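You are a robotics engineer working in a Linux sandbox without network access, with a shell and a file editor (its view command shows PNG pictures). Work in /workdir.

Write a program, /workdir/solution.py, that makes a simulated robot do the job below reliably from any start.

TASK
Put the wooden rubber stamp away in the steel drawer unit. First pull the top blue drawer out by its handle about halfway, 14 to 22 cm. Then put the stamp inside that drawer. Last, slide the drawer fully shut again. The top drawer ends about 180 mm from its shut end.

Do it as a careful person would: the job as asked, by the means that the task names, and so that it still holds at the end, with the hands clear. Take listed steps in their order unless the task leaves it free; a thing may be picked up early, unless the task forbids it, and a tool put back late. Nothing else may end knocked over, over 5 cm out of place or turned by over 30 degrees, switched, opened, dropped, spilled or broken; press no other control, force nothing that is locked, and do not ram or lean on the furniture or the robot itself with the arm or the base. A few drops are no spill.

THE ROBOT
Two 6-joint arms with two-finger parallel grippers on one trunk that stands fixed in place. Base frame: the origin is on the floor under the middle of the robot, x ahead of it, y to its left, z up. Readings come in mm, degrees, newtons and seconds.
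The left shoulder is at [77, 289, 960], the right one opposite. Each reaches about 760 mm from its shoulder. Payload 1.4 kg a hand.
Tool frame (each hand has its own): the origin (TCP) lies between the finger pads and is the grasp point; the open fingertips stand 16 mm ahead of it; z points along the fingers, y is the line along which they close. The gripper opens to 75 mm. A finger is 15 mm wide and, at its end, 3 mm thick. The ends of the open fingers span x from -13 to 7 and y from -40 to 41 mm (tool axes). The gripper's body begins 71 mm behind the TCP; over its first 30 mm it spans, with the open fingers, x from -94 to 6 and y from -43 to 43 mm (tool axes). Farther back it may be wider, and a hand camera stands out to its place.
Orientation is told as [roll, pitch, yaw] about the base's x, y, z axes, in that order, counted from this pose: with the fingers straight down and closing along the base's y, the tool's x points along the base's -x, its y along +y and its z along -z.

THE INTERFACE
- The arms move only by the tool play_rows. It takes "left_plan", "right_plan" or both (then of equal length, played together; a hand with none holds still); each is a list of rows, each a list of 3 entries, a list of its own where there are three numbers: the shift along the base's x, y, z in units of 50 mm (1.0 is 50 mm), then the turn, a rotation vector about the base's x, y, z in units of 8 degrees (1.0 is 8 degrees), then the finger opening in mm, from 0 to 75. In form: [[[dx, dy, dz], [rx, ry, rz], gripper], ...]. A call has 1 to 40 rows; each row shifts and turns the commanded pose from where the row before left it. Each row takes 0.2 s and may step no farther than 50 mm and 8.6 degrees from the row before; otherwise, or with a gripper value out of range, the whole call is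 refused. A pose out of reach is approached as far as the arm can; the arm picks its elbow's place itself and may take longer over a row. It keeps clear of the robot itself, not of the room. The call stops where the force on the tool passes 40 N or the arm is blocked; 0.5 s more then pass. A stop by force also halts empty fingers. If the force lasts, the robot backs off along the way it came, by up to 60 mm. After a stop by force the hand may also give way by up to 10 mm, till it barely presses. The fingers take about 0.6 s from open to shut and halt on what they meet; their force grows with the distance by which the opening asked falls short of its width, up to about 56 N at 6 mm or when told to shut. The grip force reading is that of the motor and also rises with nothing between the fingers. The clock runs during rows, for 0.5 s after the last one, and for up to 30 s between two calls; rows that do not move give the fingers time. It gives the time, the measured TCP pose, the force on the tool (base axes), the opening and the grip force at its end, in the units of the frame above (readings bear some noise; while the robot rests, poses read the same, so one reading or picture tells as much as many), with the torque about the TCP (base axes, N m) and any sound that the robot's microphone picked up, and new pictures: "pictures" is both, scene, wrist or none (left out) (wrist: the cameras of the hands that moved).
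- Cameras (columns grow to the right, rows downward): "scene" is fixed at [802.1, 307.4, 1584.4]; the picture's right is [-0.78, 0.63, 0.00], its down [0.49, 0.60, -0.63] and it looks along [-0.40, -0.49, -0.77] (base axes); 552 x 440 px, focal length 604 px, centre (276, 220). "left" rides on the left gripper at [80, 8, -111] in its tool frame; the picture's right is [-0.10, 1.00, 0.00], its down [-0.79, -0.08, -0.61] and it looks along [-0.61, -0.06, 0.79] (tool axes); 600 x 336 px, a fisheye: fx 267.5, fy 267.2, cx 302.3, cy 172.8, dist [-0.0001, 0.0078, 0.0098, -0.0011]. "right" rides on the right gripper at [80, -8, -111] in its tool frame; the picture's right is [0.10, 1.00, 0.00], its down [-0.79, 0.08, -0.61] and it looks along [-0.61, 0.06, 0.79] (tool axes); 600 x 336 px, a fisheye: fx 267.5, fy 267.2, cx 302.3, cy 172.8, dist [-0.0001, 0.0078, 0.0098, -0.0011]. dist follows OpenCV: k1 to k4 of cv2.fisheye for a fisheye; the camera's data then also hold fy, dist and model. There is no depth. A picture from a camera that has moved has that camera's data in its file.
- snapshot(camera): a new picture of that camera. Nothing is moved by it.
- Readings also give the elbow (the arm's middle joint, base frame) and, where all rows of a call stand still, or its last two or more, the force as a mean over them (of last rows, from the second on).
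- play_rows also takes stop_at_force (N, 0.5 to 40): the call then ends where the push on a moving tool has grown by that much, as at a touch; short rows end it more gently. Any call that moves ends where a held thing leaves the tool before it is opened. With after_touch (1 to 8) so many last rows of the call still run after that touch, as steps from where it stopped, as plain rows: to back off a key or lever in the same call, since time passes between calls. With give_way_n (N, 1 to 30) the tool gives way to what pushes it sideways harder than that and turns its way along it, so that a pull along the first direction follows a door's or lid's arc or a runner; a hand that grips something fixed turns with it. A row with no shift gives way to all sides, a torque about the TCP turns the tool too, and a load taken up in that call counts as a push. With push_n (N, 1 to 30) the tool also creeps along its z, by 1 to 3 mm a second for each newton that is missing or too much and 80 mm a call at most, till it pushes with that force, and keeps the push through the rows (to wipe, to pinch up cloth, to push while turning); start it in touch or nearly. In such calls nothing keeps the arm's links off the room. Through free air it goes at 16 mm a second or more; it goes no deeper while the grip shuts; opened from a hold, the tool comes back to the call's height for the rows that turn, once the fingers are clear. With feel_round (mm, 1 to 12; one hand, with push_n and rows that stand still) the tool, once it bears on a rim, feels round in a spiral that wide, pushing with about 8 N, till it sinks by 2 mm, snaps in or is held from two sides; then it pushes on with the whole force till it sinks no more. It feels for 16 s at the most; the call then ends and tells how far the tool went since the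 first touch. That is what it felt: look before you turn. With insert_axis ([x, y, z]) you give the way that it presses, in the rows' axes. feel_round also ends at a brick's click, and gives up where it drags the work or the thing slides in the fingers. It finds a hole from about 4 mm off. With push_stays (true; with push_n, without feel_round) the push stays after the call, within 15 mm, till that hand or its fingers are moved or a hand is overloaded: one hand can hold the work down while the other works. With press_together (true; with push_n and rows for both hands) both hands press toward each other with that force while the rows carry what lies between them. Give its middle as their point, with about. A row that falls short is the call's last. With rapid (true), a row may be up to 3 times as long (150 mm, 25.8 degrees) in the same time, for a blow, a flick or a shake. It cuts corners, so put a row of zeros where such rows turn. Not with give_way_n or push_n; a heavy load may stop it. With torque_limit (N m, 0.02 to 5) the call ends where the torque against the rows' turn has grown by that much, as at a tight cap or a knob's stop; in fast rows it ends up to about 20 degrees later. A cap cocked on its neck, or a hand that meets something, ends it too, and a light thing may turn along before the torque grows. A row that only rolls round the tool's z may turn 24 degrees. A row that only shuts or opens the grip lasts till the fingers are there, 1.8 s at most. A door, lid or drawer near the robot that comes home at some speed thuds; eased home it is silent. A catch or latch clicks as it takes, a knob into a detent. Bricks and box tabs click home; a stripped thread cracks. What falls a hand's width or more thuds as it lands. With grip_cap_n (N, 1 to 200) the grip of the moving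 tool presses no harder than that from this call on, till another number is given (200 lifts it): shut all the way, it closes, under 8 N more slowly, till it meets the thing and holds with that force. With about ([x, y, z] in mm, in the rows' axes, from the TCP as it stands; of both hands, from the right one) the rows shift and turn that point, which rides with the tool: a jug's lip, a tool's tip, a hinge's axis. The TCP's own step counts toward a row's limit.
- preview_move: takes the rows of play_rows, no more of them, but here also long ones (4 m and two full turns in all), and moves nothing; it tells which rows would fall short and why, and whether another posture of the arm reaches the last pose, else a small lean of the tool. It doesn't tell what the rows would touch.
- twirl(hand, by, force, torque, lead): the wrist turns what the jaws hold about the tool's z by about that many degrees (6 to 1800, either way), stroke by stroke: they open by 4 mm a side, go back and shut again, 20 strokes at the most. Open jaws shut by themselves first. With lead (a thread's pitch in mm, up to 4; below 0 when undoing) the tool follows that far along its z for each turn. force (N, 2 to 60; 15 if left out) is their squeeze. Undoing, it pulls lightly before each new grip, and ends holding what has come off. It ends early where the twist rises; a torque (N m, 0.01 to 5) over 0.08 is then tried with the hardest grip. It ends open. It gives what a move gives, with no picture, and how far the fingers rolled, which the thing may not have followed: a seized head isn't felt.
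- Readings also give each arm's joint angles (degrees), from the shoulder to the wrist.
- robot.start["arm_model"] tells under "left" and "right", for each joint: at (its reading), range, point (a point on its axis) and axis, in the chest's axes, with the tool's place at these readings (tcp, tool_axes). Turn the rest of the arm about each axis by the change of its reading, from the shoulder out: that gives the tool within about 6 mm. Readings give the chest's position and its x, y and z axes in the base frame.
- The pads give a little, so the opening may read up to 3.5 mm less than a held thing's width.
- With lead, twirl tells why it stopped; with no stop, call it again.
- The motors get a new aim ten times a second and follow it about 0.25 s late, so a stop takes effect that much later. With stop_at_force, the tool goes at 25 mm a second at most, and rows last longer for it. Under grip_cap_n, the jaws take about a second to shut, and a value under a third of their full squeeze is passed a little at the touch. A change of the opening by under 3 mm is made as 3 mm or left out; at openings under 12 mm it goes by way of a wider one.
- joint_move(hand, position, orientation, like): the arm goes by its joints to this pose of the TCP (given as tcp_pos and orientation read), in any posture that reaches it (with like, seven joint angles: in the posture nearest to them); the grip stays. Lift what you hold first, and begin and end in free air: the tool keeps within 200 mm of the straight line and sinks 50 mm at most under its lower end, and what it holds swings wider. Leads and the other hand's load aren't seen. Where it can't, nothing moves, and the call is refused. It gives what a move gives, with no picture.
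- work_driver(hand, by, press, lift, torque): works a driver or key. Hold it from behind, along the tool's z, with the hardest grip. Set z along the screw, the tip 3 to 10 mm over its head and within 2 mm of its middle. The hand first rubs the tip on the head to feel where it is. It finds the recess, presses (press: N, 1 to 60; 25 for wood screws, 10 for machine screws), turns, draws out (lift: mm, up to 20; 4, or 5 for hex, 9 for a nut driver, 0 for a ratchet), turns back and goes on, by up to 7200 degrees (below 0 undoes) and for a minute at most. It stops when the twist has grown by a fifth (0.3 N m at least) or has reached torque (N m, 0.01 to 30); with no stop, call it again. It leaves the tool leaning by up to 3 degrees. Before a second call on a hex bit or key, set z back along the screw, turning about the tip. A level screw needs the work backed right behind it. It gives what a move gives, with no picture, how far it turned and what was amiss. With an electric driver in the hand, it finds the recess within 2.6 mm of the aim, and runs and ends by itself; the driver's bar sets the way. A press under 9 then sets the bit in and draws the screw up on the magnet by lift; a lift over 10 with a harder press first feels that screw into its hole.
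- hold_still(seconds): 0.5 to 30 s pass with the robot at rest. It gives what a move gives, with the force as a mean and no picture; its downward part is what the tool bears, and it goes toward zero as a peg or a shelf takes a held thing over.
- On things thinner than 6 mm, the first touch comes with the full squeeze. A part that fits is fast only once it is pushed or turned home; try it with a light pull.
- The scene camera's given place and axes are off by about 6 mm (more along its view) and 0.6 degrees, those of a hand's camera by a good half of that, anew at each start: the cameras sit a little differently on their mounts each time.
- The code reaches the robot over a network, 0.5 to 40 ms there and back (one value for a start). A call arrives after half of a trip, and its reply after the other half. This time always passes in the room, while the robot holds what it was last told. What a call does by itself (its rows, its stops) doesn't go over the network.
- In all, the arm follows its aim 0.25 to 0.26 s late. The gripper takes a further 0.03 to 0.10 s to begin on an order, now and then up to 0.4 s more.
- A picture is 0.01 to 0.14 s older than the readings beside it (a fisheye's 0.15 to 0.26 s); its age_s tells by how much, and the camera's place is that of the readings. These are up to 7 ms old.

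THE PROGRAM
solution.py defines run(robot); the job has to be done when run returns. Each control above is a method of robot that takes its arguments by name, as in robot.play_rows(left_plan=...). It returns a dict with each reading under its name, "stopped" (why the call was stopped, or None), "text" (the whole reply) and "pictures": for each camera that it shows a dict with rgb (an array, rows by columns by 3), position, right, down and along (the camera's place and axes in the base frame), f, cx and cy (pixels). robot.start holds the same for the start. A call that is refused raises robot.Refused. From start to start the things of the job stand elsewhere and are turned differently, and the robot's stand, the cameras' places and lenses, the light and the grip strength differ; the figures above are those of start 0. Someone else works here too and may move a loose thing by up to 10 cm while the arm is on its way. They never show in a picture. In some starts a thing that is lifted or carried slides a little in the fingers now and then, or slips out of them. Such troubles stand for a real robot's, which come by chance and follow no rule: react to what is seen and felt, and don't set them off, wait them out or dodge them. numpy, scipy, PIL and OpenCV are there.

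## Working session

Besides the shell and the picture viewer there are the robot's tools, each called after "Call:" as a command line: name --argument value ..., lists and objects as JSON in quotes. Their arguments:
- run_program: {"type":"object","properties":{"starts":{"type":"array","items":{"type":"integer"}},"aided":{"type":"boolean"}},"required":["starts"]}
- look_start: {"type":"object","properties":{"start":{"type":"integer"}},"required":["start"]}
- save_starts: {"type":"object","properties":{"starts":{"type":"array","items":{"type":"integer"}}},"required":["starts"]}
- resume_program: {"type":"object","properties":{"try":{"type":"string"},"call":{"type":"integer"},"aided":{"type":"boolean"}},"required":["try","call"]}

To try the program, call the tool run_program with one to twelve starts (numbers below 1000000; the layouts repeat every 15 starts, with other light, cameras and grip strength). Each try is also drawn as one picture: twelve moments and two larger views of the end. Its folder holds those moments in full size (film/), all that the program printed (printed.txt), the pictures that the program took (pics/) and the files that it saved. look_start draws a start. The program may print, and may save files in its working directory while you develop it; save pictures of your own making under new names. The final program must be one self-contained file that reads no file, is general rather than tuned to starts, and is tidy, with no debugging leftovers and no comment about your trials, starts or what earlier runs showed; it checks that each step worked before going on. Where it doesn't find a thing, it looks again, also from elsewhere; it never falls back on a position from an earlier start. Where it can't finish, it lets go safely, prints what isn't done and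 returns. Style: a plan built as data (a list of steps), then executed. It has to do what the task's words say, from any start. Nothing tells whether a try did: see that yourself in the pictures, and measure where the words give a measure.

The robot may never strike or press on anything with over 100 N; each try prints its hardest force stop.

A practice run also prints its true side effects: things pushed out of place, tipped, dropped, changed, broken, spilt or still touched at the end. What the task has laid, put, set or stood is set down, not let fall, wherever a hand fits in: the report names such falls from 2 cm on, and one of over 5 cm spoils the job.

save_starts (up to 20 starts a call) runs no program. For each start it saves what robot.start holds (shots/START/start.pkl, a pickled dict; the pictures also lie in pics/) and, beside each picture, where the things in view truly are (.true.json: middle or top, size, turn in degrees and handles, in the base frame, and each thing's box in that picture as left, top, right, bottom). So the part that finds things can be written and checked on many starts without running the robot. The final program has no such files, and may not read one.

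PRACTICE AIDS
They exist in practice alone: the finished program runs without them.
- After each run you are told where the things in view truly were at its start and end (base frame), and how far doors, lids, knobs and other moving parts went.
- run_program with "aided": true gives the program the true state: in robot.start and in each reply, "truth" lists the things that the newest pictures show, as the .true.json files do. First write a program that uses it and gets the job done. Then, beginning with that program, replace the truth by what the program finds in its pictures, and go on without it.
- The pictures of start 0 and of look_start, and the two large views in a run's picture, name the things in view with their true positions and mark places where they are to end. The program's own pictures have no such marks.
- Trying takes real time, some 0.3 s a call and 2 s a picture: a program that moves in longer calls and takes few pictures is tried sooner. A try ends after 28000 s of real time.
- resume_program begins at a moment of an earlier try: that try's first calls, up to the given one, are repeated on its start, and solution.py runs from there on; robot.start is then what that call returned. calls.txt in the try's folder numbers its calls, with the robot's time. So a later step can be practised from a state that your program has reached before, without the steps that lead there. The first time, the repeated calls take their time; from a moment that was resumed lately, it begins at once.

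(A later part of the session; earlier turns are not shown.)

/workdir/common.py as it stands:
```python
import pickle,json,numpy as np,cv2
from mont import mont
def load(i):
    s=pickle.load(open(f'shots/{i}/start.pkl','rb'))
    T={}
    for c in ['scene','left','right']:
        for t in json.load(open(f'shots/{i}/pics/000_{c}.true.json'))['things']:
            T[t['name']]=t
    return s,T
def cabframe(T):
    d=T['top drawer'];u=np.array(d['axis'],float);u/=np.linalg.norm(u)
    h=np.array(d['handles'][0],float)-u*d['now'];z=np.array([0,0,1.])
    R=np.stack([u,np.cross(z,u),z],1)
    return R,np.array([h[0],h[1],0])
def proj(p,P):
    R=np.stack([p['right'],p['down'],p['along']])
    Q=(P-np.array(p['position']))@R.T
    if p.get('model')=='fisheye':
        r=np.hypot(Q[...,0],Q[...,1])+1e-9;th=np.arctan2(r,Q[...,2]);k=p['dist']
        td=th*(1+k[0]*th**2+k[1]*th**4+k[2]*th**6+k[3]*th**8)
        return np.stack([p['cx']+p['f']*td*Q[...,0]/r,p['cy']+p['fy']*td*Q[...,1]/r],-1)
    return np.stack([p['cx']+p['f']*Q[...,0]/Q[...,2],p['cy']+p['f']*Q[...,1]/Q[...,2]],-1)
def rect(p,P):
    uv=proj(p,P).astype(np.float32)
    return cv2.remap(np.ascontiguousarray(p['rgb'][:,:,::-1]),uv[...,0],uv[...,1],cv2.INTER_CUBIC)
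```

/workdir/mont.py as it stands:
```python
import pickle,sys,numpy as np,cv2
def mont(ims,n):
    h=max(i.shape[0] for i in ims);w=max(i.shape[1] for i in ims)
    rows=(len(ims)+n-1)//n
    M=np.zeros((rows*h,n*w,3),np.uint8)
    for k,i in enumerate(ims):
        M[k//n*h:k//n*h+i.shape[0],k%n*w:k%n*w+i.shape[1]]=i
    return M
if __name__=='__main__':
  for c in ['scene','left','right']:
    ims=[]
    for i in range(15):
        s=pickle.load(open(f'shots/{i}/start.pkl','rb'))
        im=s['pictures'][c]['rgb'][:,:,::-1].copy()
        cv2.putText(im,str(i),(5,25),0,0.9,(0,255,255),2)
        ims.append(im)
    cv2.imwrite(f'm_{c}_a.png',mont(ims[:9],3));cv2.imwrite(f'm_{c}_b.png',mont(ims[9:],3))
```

```bash
cd /workdir; head -c 1800 runs/003_start6/printed.txt; cat > solution.py <<'E'
import numpy as np
from scipy.spatial.transform import Rotation as Ro
R0=np.diag([-1.,1,-1])
def rot(v): return Ro.from_rotvec(v).as_matrix()
def pose(r,h): return np.array(r[h+'_tcp_pos']),Ro.from_euler('xyz',r[h+'_orientation'],degrees=True).as_matrix()@R0
def gr(Rc,al,be,fl):
    y=np.array([fl,0,0.]);z=np.array([0,0,-1.]);B=np.stack([np.cross(y,z),y,z],1)
    return Rc@rot(np.radians([0,al,0]))@B@rot(np.radians([0,be,0]))
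def rows(p,R,p1,R1,g,n):
    return [[((p1-p)/50/n).tolist(),(np.degrees(Ro.from_matrix(R1@R.T).as_rotvec())/8/n).tolist(),g]]*n
def run(robot):
    s=robot.start
    d=[t for t in s['truth'] if t['name']=='top drawer'][0]
    u=np.array(d['axis'],float);u/=np.linalg.norm(u);Rc=np.stack([u,np.cross([0,0,1],u),[0,0,1]],1);H=np.array(d['handles'][0])
    s=robot.play_rows(left_plan=rows(*pose(s,'left'),np.array([300,400,1000.]),R0,75,12),right_plan=rows(*pose(s,'right'),np.array([300,-400,1000.]),R0,75,12))
    print(s['text'])
    for h,fl in[('left',-1),('left',1),('right',1),('right',-1)]:
      for al,be in[(0,0),(5,0),(10,0),(15,0),(20,0),(5,20),(5,-20),(10,45),(10,-45)]:
        p,R=pose(s,h);rs=[]
        G=gr(Rc,al,be,fl)
        W=[H+u*20+[0,0,280],H+u*20+[0,0,70],H]+[H+u*k for k in range(100,230,10)]
        for w in W:
            rs+=rows(p,R,w,G,30,1);p,R=w,G
        r=robot.preview_move(**{h+'_plan':rs})
        print(h,fl,al,be,r['text'][26:])
    print('.'*2000)
E
```

```text
[{'name': 'top drawer', 'centre': [567.0, 80.0, 593.0], 'handles': [[387.0, 80.0, 632.0]], 'moves': 'slides', 'axis': [-1.0, 0.0, 0.0], 'now': 0.0, 'shut_open': [0.0, 360.0]}, {'name': 'rubber stamp', 'centre': [491.0, -40.0, 784.0], 'size': [62.0, 32.0, 78.0], 'yaw': 155.0, 'tilt': 0, 'foot_top_z': [745.0, 823.0], 'handles': [[491.0, -40.0, 806.0]]}, {'name': 'spray bottle trigger', 'centre': [693.0, 255.0, 970.0], 'handles': [[686.0, 255.0, 965.0]], 'moves': 'turns', 'axis': [0.0, -1.0, 0.0], 'pivot': [697.0, 255.0, 993.0], 'now': -0.0, 'shut_open': [0.0, 20.0]}, {'name': 'spray bottle', 'centre': [729.0, 255.0, 880.0], 'size': [111.0, 58.0, 270.0], 'yaw': 0.0, 'tilt': 0, 'foot_top_z': [745.0, 1015.0]}, {'name': 'red reject tray', 'centre': [720.0, 80.0, 780.0], 'size': [252.0, 172.0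, 70.0], 'yaw': -90.0, 'tilt': 0, 'foot_top_z': [745.0, 815.0]}]
left 0 {'stopped': None, 'text': 'left hand would fall short: row 1, 2, 3, 4, 5, 6, 7, 8, 9, 10, 11, 12, 13, 14, 15, 16 (row 1: the arm would meet the other arm; short by 14.0 mm and 12.0 degrees; no clear posture reaches the last pose from here; it does with the tool turned by [0.0, 15.0, 0.0] degrees about the base axes)', 'left hand would fall short': 'row 1, 2, 3, 4, 5, 6, 7, 8, 9, 10, 11, 12, 13, 14, 15, 16 (row 1: the arm would meet the other arm; short by 14.0 mm and 12.0 degrees; no clear posture reaches the last pose from here; it does with the tool turned by [0.0, 15.0, 0.0] degrees about the base axes)', 'truth': [{'name': 'top drawer', 'centre': [567.0, 80.0, 593.0], 'handles': [[387.0, 80.0, 632.0]], 'moves': 'slides', 'axis': [-1.0, 0.0, 0.0], 'now': 0.0, 'shut_open': [0.0, 360.0]}, {'name': 'rubber stamp', 'centre': [491.0, -40.0, 784.0], 'size': [62.0, 32.0, 78.0], 'yaw': 155.0, 'tilt': 0, 'foot_top_z': [745.0
```

Call:
run_program --starts '[6]' --aided true

```text
start 6: the program ran to its end; ended at 4 s after 37 calls; force stops 0; side effects: none; picture: runs/004_start6/film.png
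truly, at the start (base frame, mm): top drawer middle [567.0, 80.0, 593.0], slid to 0.0 (shut 0.0, open 360.0); rubber stamp middle [491.0, -40.0, 784.0], turned 155.0 degrees; spray bottle trigger middle [693.0, 255.0, 970.0], turned to -0.0 degrees (shut 0.0, open 20.0); spray bottle middle [729.0, 255.0, 880.0], turned 0.0 degrees; red reject tray middle [720.0, 80.0, 780.0], turned -90.0 degrees
truly, at the end (base frame, mm): top drawer middle [567.0, 80.0, 593.0], slid to 0.0 (shut 0.0, open 360.0); rubber stamp middle [491.0, -40.0, 784.0], turned 155.0 degrees; spray bottle trigger middle [693.0, 255.0, 970.0], turned to -0.0 degrees (shut 0.0, open 20.0)
truly, parts that move: top drawer slides from 0 (shut) to 360 (open) mm: 0 at the start, 0 to 0 on the way, 0 at the end; spray bottle trigger turns from 0 (shut) to 20 (open) degrees: -0 at the start, -0 to -0 on the way, -0 at the end
mm and 19.0 degrees; no clear posture reaches the last pose from here)
right -1 10 45 t: row 1, 2, 3, 4, 5, 6, 7, 8, 9, 10, 11, 12, 13, 14, 15, 16 (row 1: joint 6 at its end (1 is at the shoulder); short by 46.0 mm and 9.0 degrees; no clear posture reaches the last pose from here)
right -1 10 -45 t: row 1, 2, 3, 4, 5, 6, 7, 8, 9, 10, 11, 12, 13, 14, 15, 16 (row 1: joint 4, 6 at its end (1 is at the shoulder); short by 141.0 mm and 30.0 degrees; no clear posture reaches the last pose from here)
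................................................................................................................................................................................................................................................................................................................................................................................................................................................................................................................................................................................................................................................................................................................................................................................................................................................................................................................................................................................................................................................................................................................................................................................................................................................................................................................................................................................................................................................................................................................................................................................................................................................................................................................................................................................................................................................................................................................................................................................................................................................................................
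```

```bash
cd /workdir; grep -v '^\.\.\.' runs/004_start6/printed.txt | sed 's/no clear posture reaches the last pose from here/NC/; s/degrees about the base axes//' | cut -c1-210
```

```text
clock: 3.0
left_tcp_pos: [300.7, 399.9, 997.2]
left_orientation: [0.4, 0.5, 0.2]
left_force: [-3.2, -1.8, -3.2]
left_torque: [0.06, -0.06, 0.03]
left_width: 75.0
left_grip_force: 0.1
left_joint angles: [-19.1, 6.9, 0.0, 93.5, 80.0, 90.5, -18.9]
left_elbow: [109.0, 317.0, 1222.0]
right_tcp_pos: [298.2, -397.6, 1001.0]
right_orientation: [-0.3, 0.1, 0.0]
right_force: [-5.3, 3.4, -3.4]
right_torque: [0.0, 0.02, -0.07]
right_width: 75.0
right_grip_force: 0.1
right_joint angles: [-18.9, 5.9, 0.0, 93.7, 80.4, 90.4, -18.9]
right_elbow: [105.2, -315.0, 1222.9]
left joints allow a turn about the tool's z of: [100.0, -140.0]
right joints allow a turn about the tool's z of: [140.0, -100.0]
chest position: [-0.1, -0.1, 960.0]
chest axes: [[1.0, 0.0, 0.0], [0.0, 1.0, 0.0], [0.0, 0.0, 1.0]]
left -1 0 0 : row 13, 14, 15, 16 (row 13: the arm would meet the robot's body; short by 12.0 mm and 0.0 degrees; NC; it does with the tool turned by [0.0, 15.0, 0.0] )
left -1 5 0 : row 11, 12, 13, 14, 15, 16 (row 11: the arm would meet the robot's body; short by 8.0 mm and 0.0 degrees; NC; it does with the tool turned by [0.0, 30.0, 0.0] )
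left -1 10 0 : row 9, 10, 11, 12, 13, 14, 15, 16 (row 9: the arm would meet the robot's body; short by 5.0 mm and 0.0 degrees; NC; it does with the tool turned by [0.0, 30.0, 0.0] )
left -1 15 0 : row 8, 9, 10, 11, 12, 13, 14, 15, 16 (row 8: the arm would meet the robot's body; short by 10.0 mm and 0.0 degrees; NC; it does with the tool turned by [0.0, 30.0, 0.0] )
left -1 20 0 : row 6, 7, 8, 9, 10, 11, 12, 13, 14, 15, 16 (row 6: the arm would meet the robot's body; short by 9.0 mm and 0.0 degrees; NC)
left -1 5 20 : row 12, 13, 14, 15, 16 (row 12: the arm would meet the robot's body; short by 9.0 mm and 0.0 degrees; NC; it does with the tool turned by [-1.0, 28.0, 10.0] )
left -1 5 -20 : row 10, 11, 12, 13, 14, 15, 16 (row 10: the arm would meet the robot's body; short by 10.0 mm and 0.0 degrees; NC; it does with the tool turned by [1.0, 28.0, -10.0] )
left -1 10 45 : row 1, 2, 3, 13, 14, 15, 16 (row 1: joint 4 at its end (1 is at the shoulder); short by 114.0 mm and 32.0 degrees; NC; it does with the tool turned by [-2.0, 11.0, 10.0] )
left -1 10 -45 : row 6, 7, 8, 9, 10, 11, 12, 13, 14, 15, 16 (row 6: the arm would meet the robot's body; short by 5.0 mm and 0.0 degrees; NC; it does with the tool turned by [4.0, 21.0, -21.0] )
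left 1 0 0 : row 1, 2, 3, 4, 5, 6, 7, 8, 9, 10, 11, 12, 13, 14, 15, 16 (row 1: joint 6 at its end (1 is at the shoulder); short by 6.0 mm and 2.0 degrees; NC)
left 1 5 0 : row 1, 2, 3, 4, 5, 6, 7, 8, 9, 10, 11, 12, 13, 14, 15, 16 (row 1: joint 6 at its end (1 is at the shoulder); short by 8.0 mm and 2.0 degrees; NC)
left 1 10 0 : row 1, 2, 3, 4, 5, 6, 7, 8, 9, 10, 11, 12, 13, 14, 15, 16 (row 1: joint 6 at its end (1 is at the shoulder); short by 10.0 mm and 3.0 degrees; NC)
left 1 15 0 : row 1, 2, 3, 4, 5, 6, 7, 8, 9, 10, 11, 12, 13, 14, 15, 16 (row 1: joint 6 at its end (1 is at the shoulder); short by 12.0 mm and 3.0 degrees; NC)
left 1 20 0 : row 1, 2, 3, 4, 5, 6, 7, 8, 9, 10, 11, 12, 13, 14, 15, 16 (row 1: joint 6 at its end (1 is at the shoulder); short by 13.0 mm and 4.0 degrees; NC)
left 1 5 20 : row 4, 5, 6, 7, 8, 9, 10, 11, 12, 13, 14, 15, 16 (row 4: joint 6 at its end (1 is at the shoulder); short by 25.0 mm and 0.0 degrees; NC; it does with the tool turned by [1.0, 28.0, -10.0] )
left 1 5 -20 : row 1, 2, 3, 4, 5, 6, 7, 8, 9, 10, 11, 12, 13, 14, 15, 16 (row 1: joint 6 at its end (1 is at the shoulder); short by 31.0 mm and 9.0 degrees; NC)
left 1 10 45 : row 8, 9, 10, 11, 12, 13, 14, 15, 16 (row 8: the arm would meet the robot's body; short by 12.0 mm and 0.0 degrees; NC; it does with the tool turned by [-18.0, 15.0, -18.0] )
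left 1 10 -45 : row 1, 2, 3, 4, 5, 6, 7, 8, 9, 10, 11, 12, 13, 14, 15, 16 (row 1: joint 6 at its end (1 is at the shoulder); short by 68.0 mm and 21.0 degrees; NC)
right 1 0 0 t: row 1, 2, 3, 13, 14, 15, 16 (row 1: joint 4 at its end (1 is at the shoulder); short by 46.0 mm and 8.0 degrees; NC; it does with the tool turned by [0.0, 15.0, 0.0] )
right 1 5 0 t: row 1, 11, 12, 13, 14, 15, 16 (row 1: joint 4 at its end (1 is at the shoulder); short by 21.0 mm and 4.0 degrees; NC; it does with the tool turned by [0.0, 30.0, 0.0] )
right 1 10 0 t: row 10, 11, 12, 13, 14, 15, 16 (row 10: the arm would meet the robot's body; short by 12.0 mm and 0.0 degrees; NC; it does with the tool turned by [0.0, 30.0, 0.0] )
right 1 15 0 t: row 8, 9, 10, 11, 12, 13, 14, 15, 16 (row 8: the arm would meet the robot's body; short by 6.0 mm and 0.0 degrees; NC; it does with the tool turned by [0.0, 30.0, 0.0] )
right 1 20 0 t: row 7, 8, 9, 10, 11, 12, 13, 14, 15, 16 (row 7: the arm would meet the robot's body; short by 11.0 mm and 0.0 degrees; NC)
right 1 5 20 t: row 1, 2, 3, 4, 5, 6, 7, 8, 12, 13, 14, 15, 16 (row 1: joint 4 at its end (1 is at the shoulder); short by 155.0 mm and 29.0 degrees; NC; it does with the tool turned by [22.0, 20.0, -5.0] )
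right 1 5 -20 t: row 10, 11, 12, 13, 14, 15, 16 (row 10: the arm would meet the robot's body; short by 5.0 mm and 0.0 degrees; NC; it does with the tool turned by [-22.0, 20.0, 6.0] )
right 1 10 45 t: row 1, 2, 3, 4, 5, 6, 7, 8, 9, 10, 11, 12, 13, 14, 15, 16 (row 1: joint 4 at its end (1 is at the shoulder); short by 270.0 mm and 53.0 degrees; NC)
right 1 10 -45 t: row 7, 8, 9, 10, 11, 12, 13, 14, 15, 16 (row 7: the arm would meet the robot's body; short by 4.0 mm and 0.0 degrees; NC; it does with the tool turned by [-4.0, 21.0, 21.0] )
right -1 0 0 t: row 1, 2, 3, 4, 5, 6, 7, 8, 9, 10, 11, 12, 13, 14, 15, 16 (row 1: joint 6 at its end (1 is at the shoulder); short by 71.0 mm and 13.0 degrees; NC)
right -1 5 0 t: row 1, 2, 3, 4, 5, 6, 7, 8, 9, 10, 11, 12, 13, 14, 15, 16 (row 1: joint 6 at its end (1 is at the shoulder); short by 74.0 mm and 13.0 degrees; NC)
right -1 10 0 t: row 1, 2, 3, 4, 5, 6, 7, 8, 9, 10, 11, 12, 13, 14, 15, 16 (row 1: joint 6 at its end (1 is at the shoulder); short by 77.0 mm and 14.0 degrees; NC)
right -1 15 0 t: row 1, 2, 3, 4, 5, 6, 7, 8, 9, 10, 11, 12, 13, 14, 15, 16 (row 1: joint 6 at its end (1 is at the shoulder); short by 78.0 mm and 14.0 degrees; NC)
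right -1 20 0 t: row 1, 2, 3, 4, 5, 6, 7, 8, 9, 10, 11, 12, 13, 14, 15, 16 (row 1: joint 6 at its end (1 is at the shoulder); short by 80.0 mm and 15.0 degrees; NC)
right -1 5 20 t: row 1, 2, 3, 4, 5, 6, 7, 8, 9, 10, 11, 12, 13, 14, 15, 16 (row 1: joint 6 at its end (1 is at the shoulder); short by 55.0 mm and 10.0 degrees; NC)
right -1 5 -20 t: row 1, 2, 3, 4, 5, 6, 7, 8, 9, 10, 11, 12, 13, 14, 15, 16 (row 1: joint 6 at its end (1 is at the shoulder); short by 98.0 mm and 19.0 degrees; NC)
right -1 10 45 t: row 1, 2, 3, 4, 5, 6, 7, 8, 9, 10, 11, 12, 13, 14, 15, 16 (row 1: joint 6 at its end (1 is at the shoulder); short by 46.0 mm and 9.0 degrees; NC)
right -1 10 -45 t: row 1, 2, 3, 4, 5, 6, 7, 8, 9, 10, 11, 12, 13, 14, 15, 16 (row 1: joint 4, 6 at its end (1 is at the shoulder); short by 141.0 mm and 30.0 degrees; NC)
```

```bash
cd /workdir; cat > lib0.py <<'E'
import numpy as np,pickle
from scipy.spatial.transform import Rotation as Ro
R0=np.diag([-1.,1,-1])
np.set_printoptions(precision=1,suppress=True,linewidth=170)
def rot(v): return Ro.from_rotvec(v).as_matrix()
def pose(r,h): return np.array(r[h+'_tcp_pos']),Ro.from_euler('xyz',r[h+'_orientation'],degrees=True).as_matrix()@R0
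def gr(Rc,al,be,fl):
    y=np.array([fl,0,0.]);z=np.array([0,0,-1.]);B=np.stack([np.cross(y,z),y,z],1)
    return Rc@rot(np.radians([0,al,0]))@B@rot(np.radians([0,be,0]))
def rows(p,R,p1,R1,g,n):
    return [[((p1-p)/50/n).tolist(),(np.degrees(Ro.from_matrix(R1@R.T).as_rotvec())/8/n).tolist(),g]]*n
class B:
    def __init__(s,robot):
        s.robot=robot;s.r=robot.start;s.cmd={h:pose(s.r,h) for h in('left','right')};s.log=[robot.start]
    def go(s,h,p,R,g,step=30,**k):
        p0,Q=s.cmd[h];p=np.array(p,float)
        n=int(max(1,np.ceil(np.linalg.norm(p-p0)/step),np.ceil(np.degrees(Ro.from_matrix(R@Q.T).magnitude())/7)))
        s.r=r=s.robot.play_rows(**{h+'_plan':rows(p0,Q,p,R,g,n)},**k);s.cmd[h]=(p,R)
        pm,Rm=pose(r,h)
        print(len(s.log),h,'t',r['clock'],'cmd',p,'err',pm-p,np.degrees(Ro.from_matrix(Rm@R.T).as_rotvec()),'F',r[h+'_force'],'w',r[h+'_width'],r[h+'_grip_force'],r['stopped'],[ (t['now']) for t in r.get('truth',[]) if t['name']=='top drawer'],[l for l in r['text'].split('\n') if not l.startswith(('left','right','chest','clock'))])
        s.log.append(r);pickle.dump(s.log,open('log.pkl','wb'))
        return r
E
cat lib0.py > solution.py; cat >> solution.py <<'E'
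def run(robot):
    b=B(robot);s=robot.start
    d=[t for t in s['truth'] if t['name']=='top drawer'][0]
    u=np.array(d['axis'],float);u/=np.linalg.norm(u);Rc=np.stack([u,np.cross([0,0,1],u),[0,0,1]],1);H=np.array(d['handles'][0])
    v=Rc[:,1];Z=np.array([0,0,1.])
    b.go('right',[300,-400,1000],R0,75)
    h='left';G=gr(Rc,20,0,1);H=H-v*20
    b.go(h,H+u*90+Z*260,G,75,pictures='both')
    b.go(h,H+u*70+Z*130,G,75,pictures='both')
    b.go(h,H-G[:,2]*60,G,40,pictures='both')
    b.go(h,H+G[:,2]*3,G,40,step=15,pictures='both')
    b.go(h,H+G[:,2]*3,G,0,pictures='both')
    H=H+G[:,2]*3
    for k in(20,60,120,185):
        b.go(h,H+u*k,G,0,step=15,pictures='both' if k>100 else None)
    H=H+u*185
    b.go(h,H,G,40,pictures='both')
    b.go(h,H-G[:,2]*50,G,40,pictures='both')
    b.go(h,H+u*20+Z*150,G,75,pictures='both')
    b.go(h,H-u*110+Z*260,gr(Rc,0,0,1),75,pictures='both')
    b.go(h,H-u*125+Z*130,gr(Rc,0,0,1),75,pictures='both')
    b.go(h,H-u*110+Z*260,gr(Rc,0,0,1),75)
    b.go(h,H-u*110+Z*260,R0,75,pictures='both')
    print('.'*2000)
E
sed -i "s/    print('.'\*2000)//" solution.py
```

```text
(no output)
```

Call:
run_program --starts '[9]' --aided true

```text
start 9: the program crashed; ended at 10 s after 7 calls; force stops 0; side effects: drawer top is still touched; picture: runs/005_start9/film.png
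truly, at the start (base frame, mm): top drawer middle [563.0, -97.0, 593.0], slid to 0.0 (shut 0.0, open 360.0); rubber stamp middle [586.0, -229.0, 784.0], turned 77.0 degrees
truly, at the end (base frame, mm): top drawer middle [563.0, -96.0, 593.0], slid to 0.4 (shut 0.0, open 360.0); rubber stamp middle [586.0, -229.0, 784.0], turned 77.0 degrees; middle drawer middle [560.0, -93.0, 392.0], slid to 0.0 (shut 0.0, open 360.0); red reject tray middle [654.0, -364.0, 780.0], turned -135.0 degrees
truly, parts that move: top drawer slides from 0 (shut) to 360 (open) mm: 0 at the start, 0 to 0.4 on the way, 0.4 at the end; middle drawer slides from 0 (shut) to 360 (open) mm: 0 at the start, 0 to 0 on the way, 0 at the end
1 right t 2.3 cmd [ 300. -400. 1000.] err [ 2.4  2.8 -1.5] [ 0.1  0.1 -0.1] F [-4.3, 2.3, -3.4] w 75.1 0.1 None [0.0] []
2 left t 4.5 cmd [386.5 107.8 892. ] err [ 0.1 -0.9  4.1] [ 0.2 -0.4 -0.3] F [2.4, -1.3, 2.2] w 75.1 0.1 None [0.0] []
3 left t 6.0 cmd [400.6  93.6 762. ] err [ 2.  -0.4  4.9] [-0.2 -0.5 -0.3] F [-2.0, 1.4, 1.9] w 75.1 0.0 None [0.0] []
4 left t 7.2 cmd [435.6  58.7 688.4] err [-2.6  0.8  4.7] [-0.2 -0.1 -0.1] F [0.3, 1.3, 0.7] w 40.1 0.0 None [0.0] []
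5 left t 8.8 cmd [450.9  43.4 629.2] err [-1.4  2.1  3.6] [-0.1  0.  -0.2] F [-3.0, 1.8, 3.7] w 40.1 0.0 None [0.0] []
6 left t 9.9 cmd [450.9  43.4 629.2] err [-0.1  0.7  4.1] [-0.7  0.4  1.5] F [-1.3, 1.1, 1.9] w 11.9 54.7 None [0.4] []
Traceback (most recent call last):
  File "solution.py", line 37, in run
    b.go(h,H+u*k,G,0,step=15,pictures='both' if k>100 else None)
    ~~~~^^^^^^^^^^^^^^^^^^^^^^^^^^^^^^^^^^^^^^^^^^^^^^^^^^^^^^^^
  File "solution.py", line 18, in go
    s.r=r=s.robot.play_rows(**{h+'_plan':rows(p0,Q,p,R,g,n)},**k);s.cmd[h]=(p,R)
          ~~~~~~~~~~~~~~~~~^^^^^^^^^^^^^^^^^^^^^^^^^^^^^^^^^^^^^^
Refused: pictures must be both, scene, wrist or none
```

```bash
cd /workdir; sed -i "s/if k>100 else None/if k>100 else 'none'/" solution.py
```

```text
(no output)
```

Call:
run_program --starts '[9]' --aided true

```text
start 9: the program crashed; ended at 13 s after 9 calls; force stops 0; side effects: drawer top is still touched; picture: runs/006_start9/film.png
truly, at the start (base frame, mm): top drawer middle [563.0, -97.0, 593.0], slid to 0.0 (shut 0.0, open 360.0); rubber stamp middle [586.0, -229.0, 784.0], turned 77.0 degrees
truly, at the end (base frame, mm): top drawer middle [492.0, -25.0, 593.0], slid to 101.3 (shut 0.0, open 360.0); rubber stamp middle [586.0, -229.0, 784.0], turned 77.0 degrees; top drawer top [544.0, -77.0, 545.0], turned -135.0 degrees; handle cover middle [543.0, -91.0, 546.0], turned -45.0 degrees; handle cover middle [593.0, -41.0, 546.0], turned -45.0 degrees; handle cover middle [642.0, 8.0, 546.0], turned -45.0 degrees; middle drawer middle [560.0, -93.0, 392.0], slid to 0.0 (shut 0.0, open 360.0); red reject tray middle [654.0, -364.0, 780.0], turned -135.0 degrees
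truly, parts that move: top drawer slides from 0 (shut) to 360 (open) mm: 0 at the start, 0 to 101.3 on the way, 101.3 at the end; middle drawer slides from 0 (shut) to 360 (open) mm: 0 at the start, 0 to 0 on the way, 0 at the end
1 right t 2.3 cmd [ 300. -400. 1000.] err [ 2.4  2.8 -1.5] [ 0.1  0.1 -0.1] F [-4.3, 2.3, -3.4] w 75.1 0.1 None [0.0] []
2 left t 4.5 cmd [386.5 107.8 892. ] err [-0.2 -0.8  4.5] [ 0.2 -0.5 -0.4] F [0.2, 0.2, 2.4] w 75.1 0.1 None [0.0] []
3 left t 6.0 cmd [400.6  93.6 762. ] err [0.4 0.5 3.6] [-0.1 -0.1 -0.2] F [-2.3, 1.5, 1.1] w 75.1 0.0 None [0.0] []
4 left t 7.1 cmd [435.6  58.7 688.4] err [-2.6  1.3  4.2] [-0.3  0.  -0.3] F [-4.5, 2.9, 3.6] w 40.1 0.0 None [0.0] []
5 left t 8.7 cmd [450.9  43.4 629.2] err [-1.4  1.   4.3] [-0.3 -0.1 -0.4] F [-3.8, 2.8, 4.8] w 40.1 0.0 None [0.0] []
6 left t 9.8 cmd [450.9  43.4 629.2] err [0.  0.5 5. ] [-0.7  0.3  1.4] F [-1.4, 1.5, 2.4] w 11.9 55.5 None [0.0] []
7 left t 10.8 cmd [436.7  57.6 629.2] err [ 14.7 -10.4   5. ] [-2.3 -2.5  2.1] F [5.3, -4.6, 0.4] w 11.9 55.3 None [0.9] []
8 left t 11.9 cmd [408.4  85.8 629.2] err [ 15.7 -11.3   4.7] [-2.6 -2.8  2.1] F [3.0, -5.0, 0.1] w 11.9 54.9 None [39.1] []
Traceback (most recent call last):
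  File "solution.py", line 37, in run
    b.go(h,H+u*k,G,0,step=15,pictures='both' if k>100 else 'none')
    ~~~~^^^^^^^^^^^^^^^^^^^^^^^^^^^^^^^^^^^^^^^^^^^^^^^^^^^^^^^^^^
  File "solution.py", line 20, in go
    print(len(s.log),h,'t',r['clock'],'cmd',p,'err',pm-p,np.degrees(Ro.from_matrix(Rm@R.T).as_rotvec()),'F',r[h+'_force'],'w',r[h+'_width'],r[h+'_grip_force'],r['stopped'],[ (t['now']) for t in r.get('truth',[]) if t['name']=='top drawer'],[l for l in r['text'].split('\n') if not l.startswith(('left','right','chest','clock'))])
                                                                                                                                                                               ~^^^^^^^
KeyError: 'now'
```

```bash
cd /workdir; sed -i "s/\[ (t\['now'\]) for t in r.get('truth',\[\]) if t\['name'\]=='top drawer'\]/[t['now'] for t in r.get('truth',[]) if t['name']=='top drawer' and 'now' in t]/" solution.py lib0.py; sed -i 's/for k in(20,60,120,185)/for k in(20,60,120,200)/; s/H=H+u\*185/H=H+u*182/' solution.py
```

```text
(no output)
```

Call:
run_program --starts '[9]' --aided true

```text
start 9: the program ran to its end; ended at 26 s after 17 calls; force stops 0; side effects: none; picture: runs/007_start9/film.png
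truly, at the start (base frame, mm): top drawer middle [563.0, -97.0, 593.0], slid to 0.0 (shut 0.0, open 360.0); rubber stamp middle [586.0, -229.0, 784.0], turned 77.0 degrees
truly, at the end (base frame, mm): top drawer middle [435.0, 31.0, 593.0], slid to 180.9 (shut 0.0, open 360.0); rubber stamp middle [586.0, -229.0, 784.0], turned 77.0 degrees; top drawer top [487.0, -20.0, 545.0], turned -135.0 degrees; trim ring middle [434.0, 96.0, 551.0], turned -135.0 degrees; trim ring middle [374.0, 36.0, 551.0], turned -135.0 degrees; trim ring middle [494.0, 156.0, 551.0], turned -135.0 degrees; handle cover middle [487.0, -34.0, 546.0], turned -45.0 degrees; handle cover middle [536.0, 15.0, 546.0], turned -45.0 degrees; handle cover middle [586.0, 65.0, 546.0], turned -45.0 degrees; red reject tray middle [654.0, -364.0, 780.0], turned -135.0 degrees
truly, parts that move: top drawer slides from 0 (shut) to 360 (open) mm: 0 at the start, 0 to 180.9 on the way, 180.9 at the end; middle drawer slides from 0 (shut) to 360 (open) mm: 0 at the start, 0 to 0 on the way, 0 at the end
1 right t 2.3 cmd [ 300. -400. 1000.] err [ 2.4  2.8 -1.5] [ 0.1  0.1 -0.1] F [-4.3, 2.3, -3.4] w 75.1 0.1 None [0.0] []
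2 left t 4.5 cmd [386.5 107.8 892. ] err [ 0.1 -0.9  4.1] [ 0.2 -0.4 -0.3] F [2.4, -1.3, 2.2] w 75.1 0.1 None [0.0] []
3 left t 6.0 cmd [400.6  93.6 762. ] err [0.1 0.5 3.4] [-0.1 -0.2 -0.3] F [-1.7, 1.2, 1.0] w 75.1 0.0 None [0.0] []
4 left t 7.1 cmd [435.6  58.7 688.4] err [-2.2  1.3  4.8] [-0.4 -0.2 -0.4] F [-5.6, 2.6, 4.1] w 40.1 0.0 None [0.0] []
5 left t 8.7 cmd [450.9  43.4 629.2] err [-1.9  1.9  3.7] [-0.2 -0.1 -0.5] F [-2.4, 2.1, 3.4] w 40.1 0.0 None [0.0] []
6 left t 9.8 cmd [450.9  43.4 629.2] err [-0.3  0.4  4.8] [-0.9  0.3  1.3] F [-2.3, 1.9, 2.5] w 11.9 55.5 None [0.3] []
7 left t 10.8 cmd [436.7  57.6 629.2] err [ 14.7 -10.8   5. ] [-2.4 -2.4  2. ] F [5.6, -4.7, 0.4] w 11.9 55.3 None [0.7] []
8 left t 11.9 cmd [408.4  85.8 629.2] err [ 15.7 -11.7   4.6] [-2.6 -2.7  2.1] F [3.0, -5.0, 0.1] w 11.9 54.9 None [38.9] []
9 left t 13.4 cmd [366.  128.3 629.2] err [12.8 -9.4  4.6] [-2.4 -2.1  2. ] F [2.0, -5.2, 0.2] w 11.9 54.8 None [102.5] []
10 left t 15.2 cmd [309.4 184.8 629.2] err [10.4 -9.8  4.3] [-2.2 -1.3  1.9] F [1.8, -5.7, 0.5] w 11.9 54.6 None [180.8] []
11 left t 16.4 cmd [322.2 172.1 629.2] err [-2.5 -0.1  0.7] [-0.7  0.1  0.7] F [-1.1, 1.4, -2.0] w 39.8 0.2 None [180.9] []
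12 left t 17.4 cmd [310.1 184.2 676.2] err [-1.5 -3.1 -1.8] [-0.1 -0.   0. ] F [1.6, -1.1, -3.5] w 39.8 0.0 None [180.9] []
13 left t 18.7 cmd [308.  186.3 779.2] err [-3.8 -1.3 -4.5] [0.1 0.8 0.2] F [0.4, -1.6, -4.2] w 74.8 0.1 None [180.9] []
14 left t 20.5 cmd [400.   94.3 889.2] err [-2.9  3.1  2.3] [-0.4 -0.3 -0.2] F [-6.7, 4.3, -0.6] w 74.8 0.1 None [180.9] []
15 left t 22.0 cmd [410.6  83.7 759.2] err [ 2.1 -0.6  4.1] [-0.6 -0.6 -0.2] F [-3.8, 2.4, 2.4] w 74.8 0.1 None [180.9] []
16 left t 23.6 cmd [400.   94.3 889.2] err [-2.1 -0.2 -6.1] [ 0.1  0.8 -0. ] F [4.8, -1.5, -3.0] w 74.8 0.0 None [180.9] []
17 left t 25.5 cmd [400.   94.3 889.2] err [1.  2.5 2.7] [-0.3 -0.3  0.2] F [-4.3, 3.1, -0.6] w 74.8 0.1 None [180.9] []
```

```bash
cd /workdir; ls runs/007_start9 | head -20; cat > v1.py <<'E'
from common import *
L=pickle.load(open('runs/007_start9/log.pkl','rb'))
ims=[]
for k,c in[(2,'left'),(3,'left'),(4,'left'),(6,'left'),(10,'left'),(13,'left'),(14,'left'),(15,'left'),(17,'left'),(6,'scene'),(10,'scene'),(17,'scene')]:
    im=L[k]['pictures'][c]['rgb'][:,:,::-1].copy();cv2.putText(im,str(k),(5,25),0,0.9,(0,255,255),2);ims.append(im)
cv2.imwrite('t.png',np.vstack([mont(ims[:9],3),np.pad(mont(ims[9:],3),((0,0),(0,144),(0,0)))]))
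seen={}
for r in L:
    for t in r['truth']: seen[(t['name'],str(t.get('size')),tuple(t.get('centre',t.get('top'))))]=t
for t in L[17]['truth']: print(t)
print([t for t in L[3]['truth'] if 'drawer' in t['name']])
E
python3 v1.py
```

```text
calls.txt
film
film.png
log.pkl
pics
printed.txt
solution.py
{'name': 'top drawer', 'centre': [435.0, 31.0, 593.0], 'handles': [[308.0, 158.0, 632.0]], 'moves': 'slides', 'axis': [-0.71, 0.71, 0.0], 'now': 180.9, 'shut_open': [0.0, 360.0]}
{'name': 'rubber stamp', 'centre': [586.0, -229.0, 784.0], 'size': [62.0, 32.0, 78.0], 'yaw': 77.0, 'tilt': 0, 'foot_top_z': [745.0, 823.0], 'handles': [[586.0, -229.0, 806.0]]}
{'name': 'top drawer', 'top': [487.0, -20.0, 545.0], 'size': [370.0, 360.0], 'yaw': -135.0}
{'name': 'trim ring', 'centre': [434.0, 96.0, 551.0], 'size': [62.0, 59.0, 12.0], 'yaw': -135.0, 'tilt': 0, 'foot_top_z': [545.0, 557.0]}
{'name': 'trim ring', 'centre': [374.0, 36.0, 551.0], 'size': [62.0, 59.0, 12.0], 'yaw': -135.0, 'tilt': 0, 'foot_top_z': [545.0, 557.0]}
{'name': 'trim ring', 'centre': [494.0, 156.0, 551.0], 'size': [62.0, 59.0, 12.0], 'yaw': -135.0, 'tilt': 0, 'foot_top_z': [545.0, 557.0]}
{'name': 'handle cover', 'centre': [487.0, -34.0, 546.0], 'size': [104.0, 36.0, 3.0], 'yaw': -45.0, 'tilt': 0, 'foot_top_z': [545.0, 548.0]}
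{'name': 'handle cover', 'centre': [536.0, 15.0, 546.0], 'size': [104.0, 36.0, 3.0], 'yaw': -45.0, 'tilt': 0, 'foot_top_z': [545.0, 548.0]}
{'name': 'handle cover', 'centre': [586.0, 65.0, 546.0], 'size': [104.0, 36.0, 3.0], 'yaw': -45.0, 'tilt': 0, 'foot_top_z': [545.0, 548.0]}
{'name': 'red reject tray', 'centre': [654.0, -364.0, 780.0], 'size': [252.0, 172.0, 70.0], 'yaw': -135.0, 'tilt': 0, 'foot_top_z': [745.0, 815.0]}
[{'name': 'top drawer', 'centre': [563.0, -97.0, 593.0], 'handles': [[436.0, 30.0, 632.0]], 'moves': 'slides', 'axis': [-0.71, 0.71, 0.0], 'now': 0.0, 'shut_open': [0.0, 360.0]}, {'name': 'middle drawer', 'centre': [560.0, -93.0, 392.0], 'handles': [[436.0, 30.0, 435.0]], 'moves': 'slides', 'axis': [-0.71, 0.71, 0.0], 'now': 0.0, 'shut_open': [0.0, 360.0]}]
```

View /workdir/t.png

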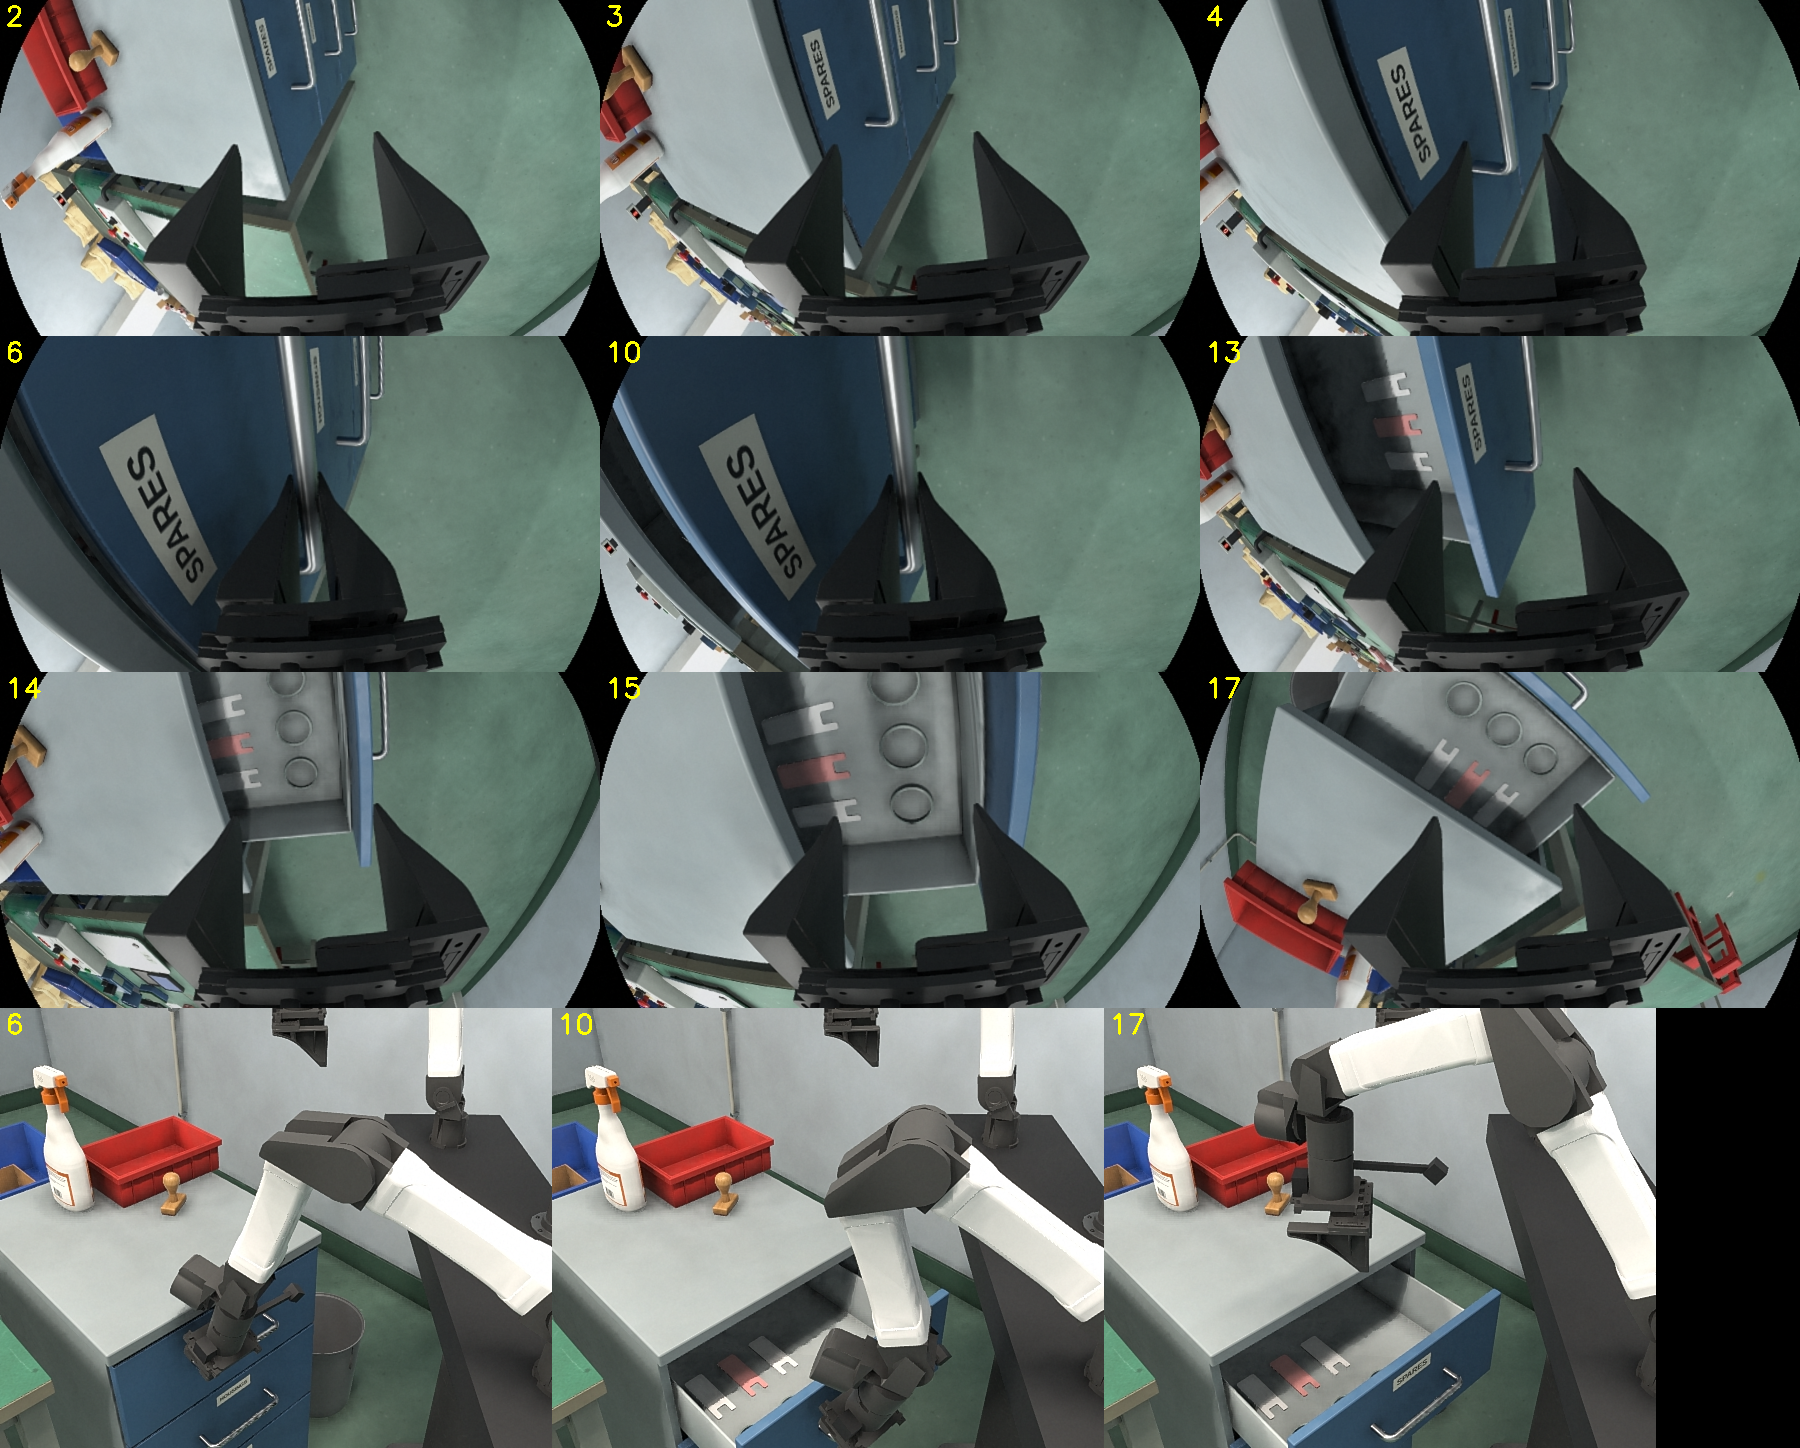

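```bash
cd /workdir; cat > z1.py <<'E'
from common import *
L=pickle.load(open('runs/007_start9/log.pkl','rb'))
a=cv2.resize(L[3]['pictures']['left']['rgb'][:280,80:400,::-1],None,fx=2.4,fy=2.4,interpolation=cv2.INTER_CUBIC)
s,T=load(4)
b=cv2.resize(s['pictures']['right']['rgb'][100:200,260:350,::-1],None,fx=5,fy=5,interpolation=cv2.INTER_CUBIC)
s,T=load(7)
c=cv2.resize(s['pictures']['scene']['rgb'][190:265,185:250,::-1],None,fx=7,fy=7,interpolation=cv2.INTER_CUBIC)
o=np.zeros((672,768+450+455,3),np.uint8);o[:,:768]=a;o[:500,768:768+450]=b;o[:525,768+450:]=c
cv2.imwrite('t.png',o)
E
python3 z1.py
```

```text
(no output)
```

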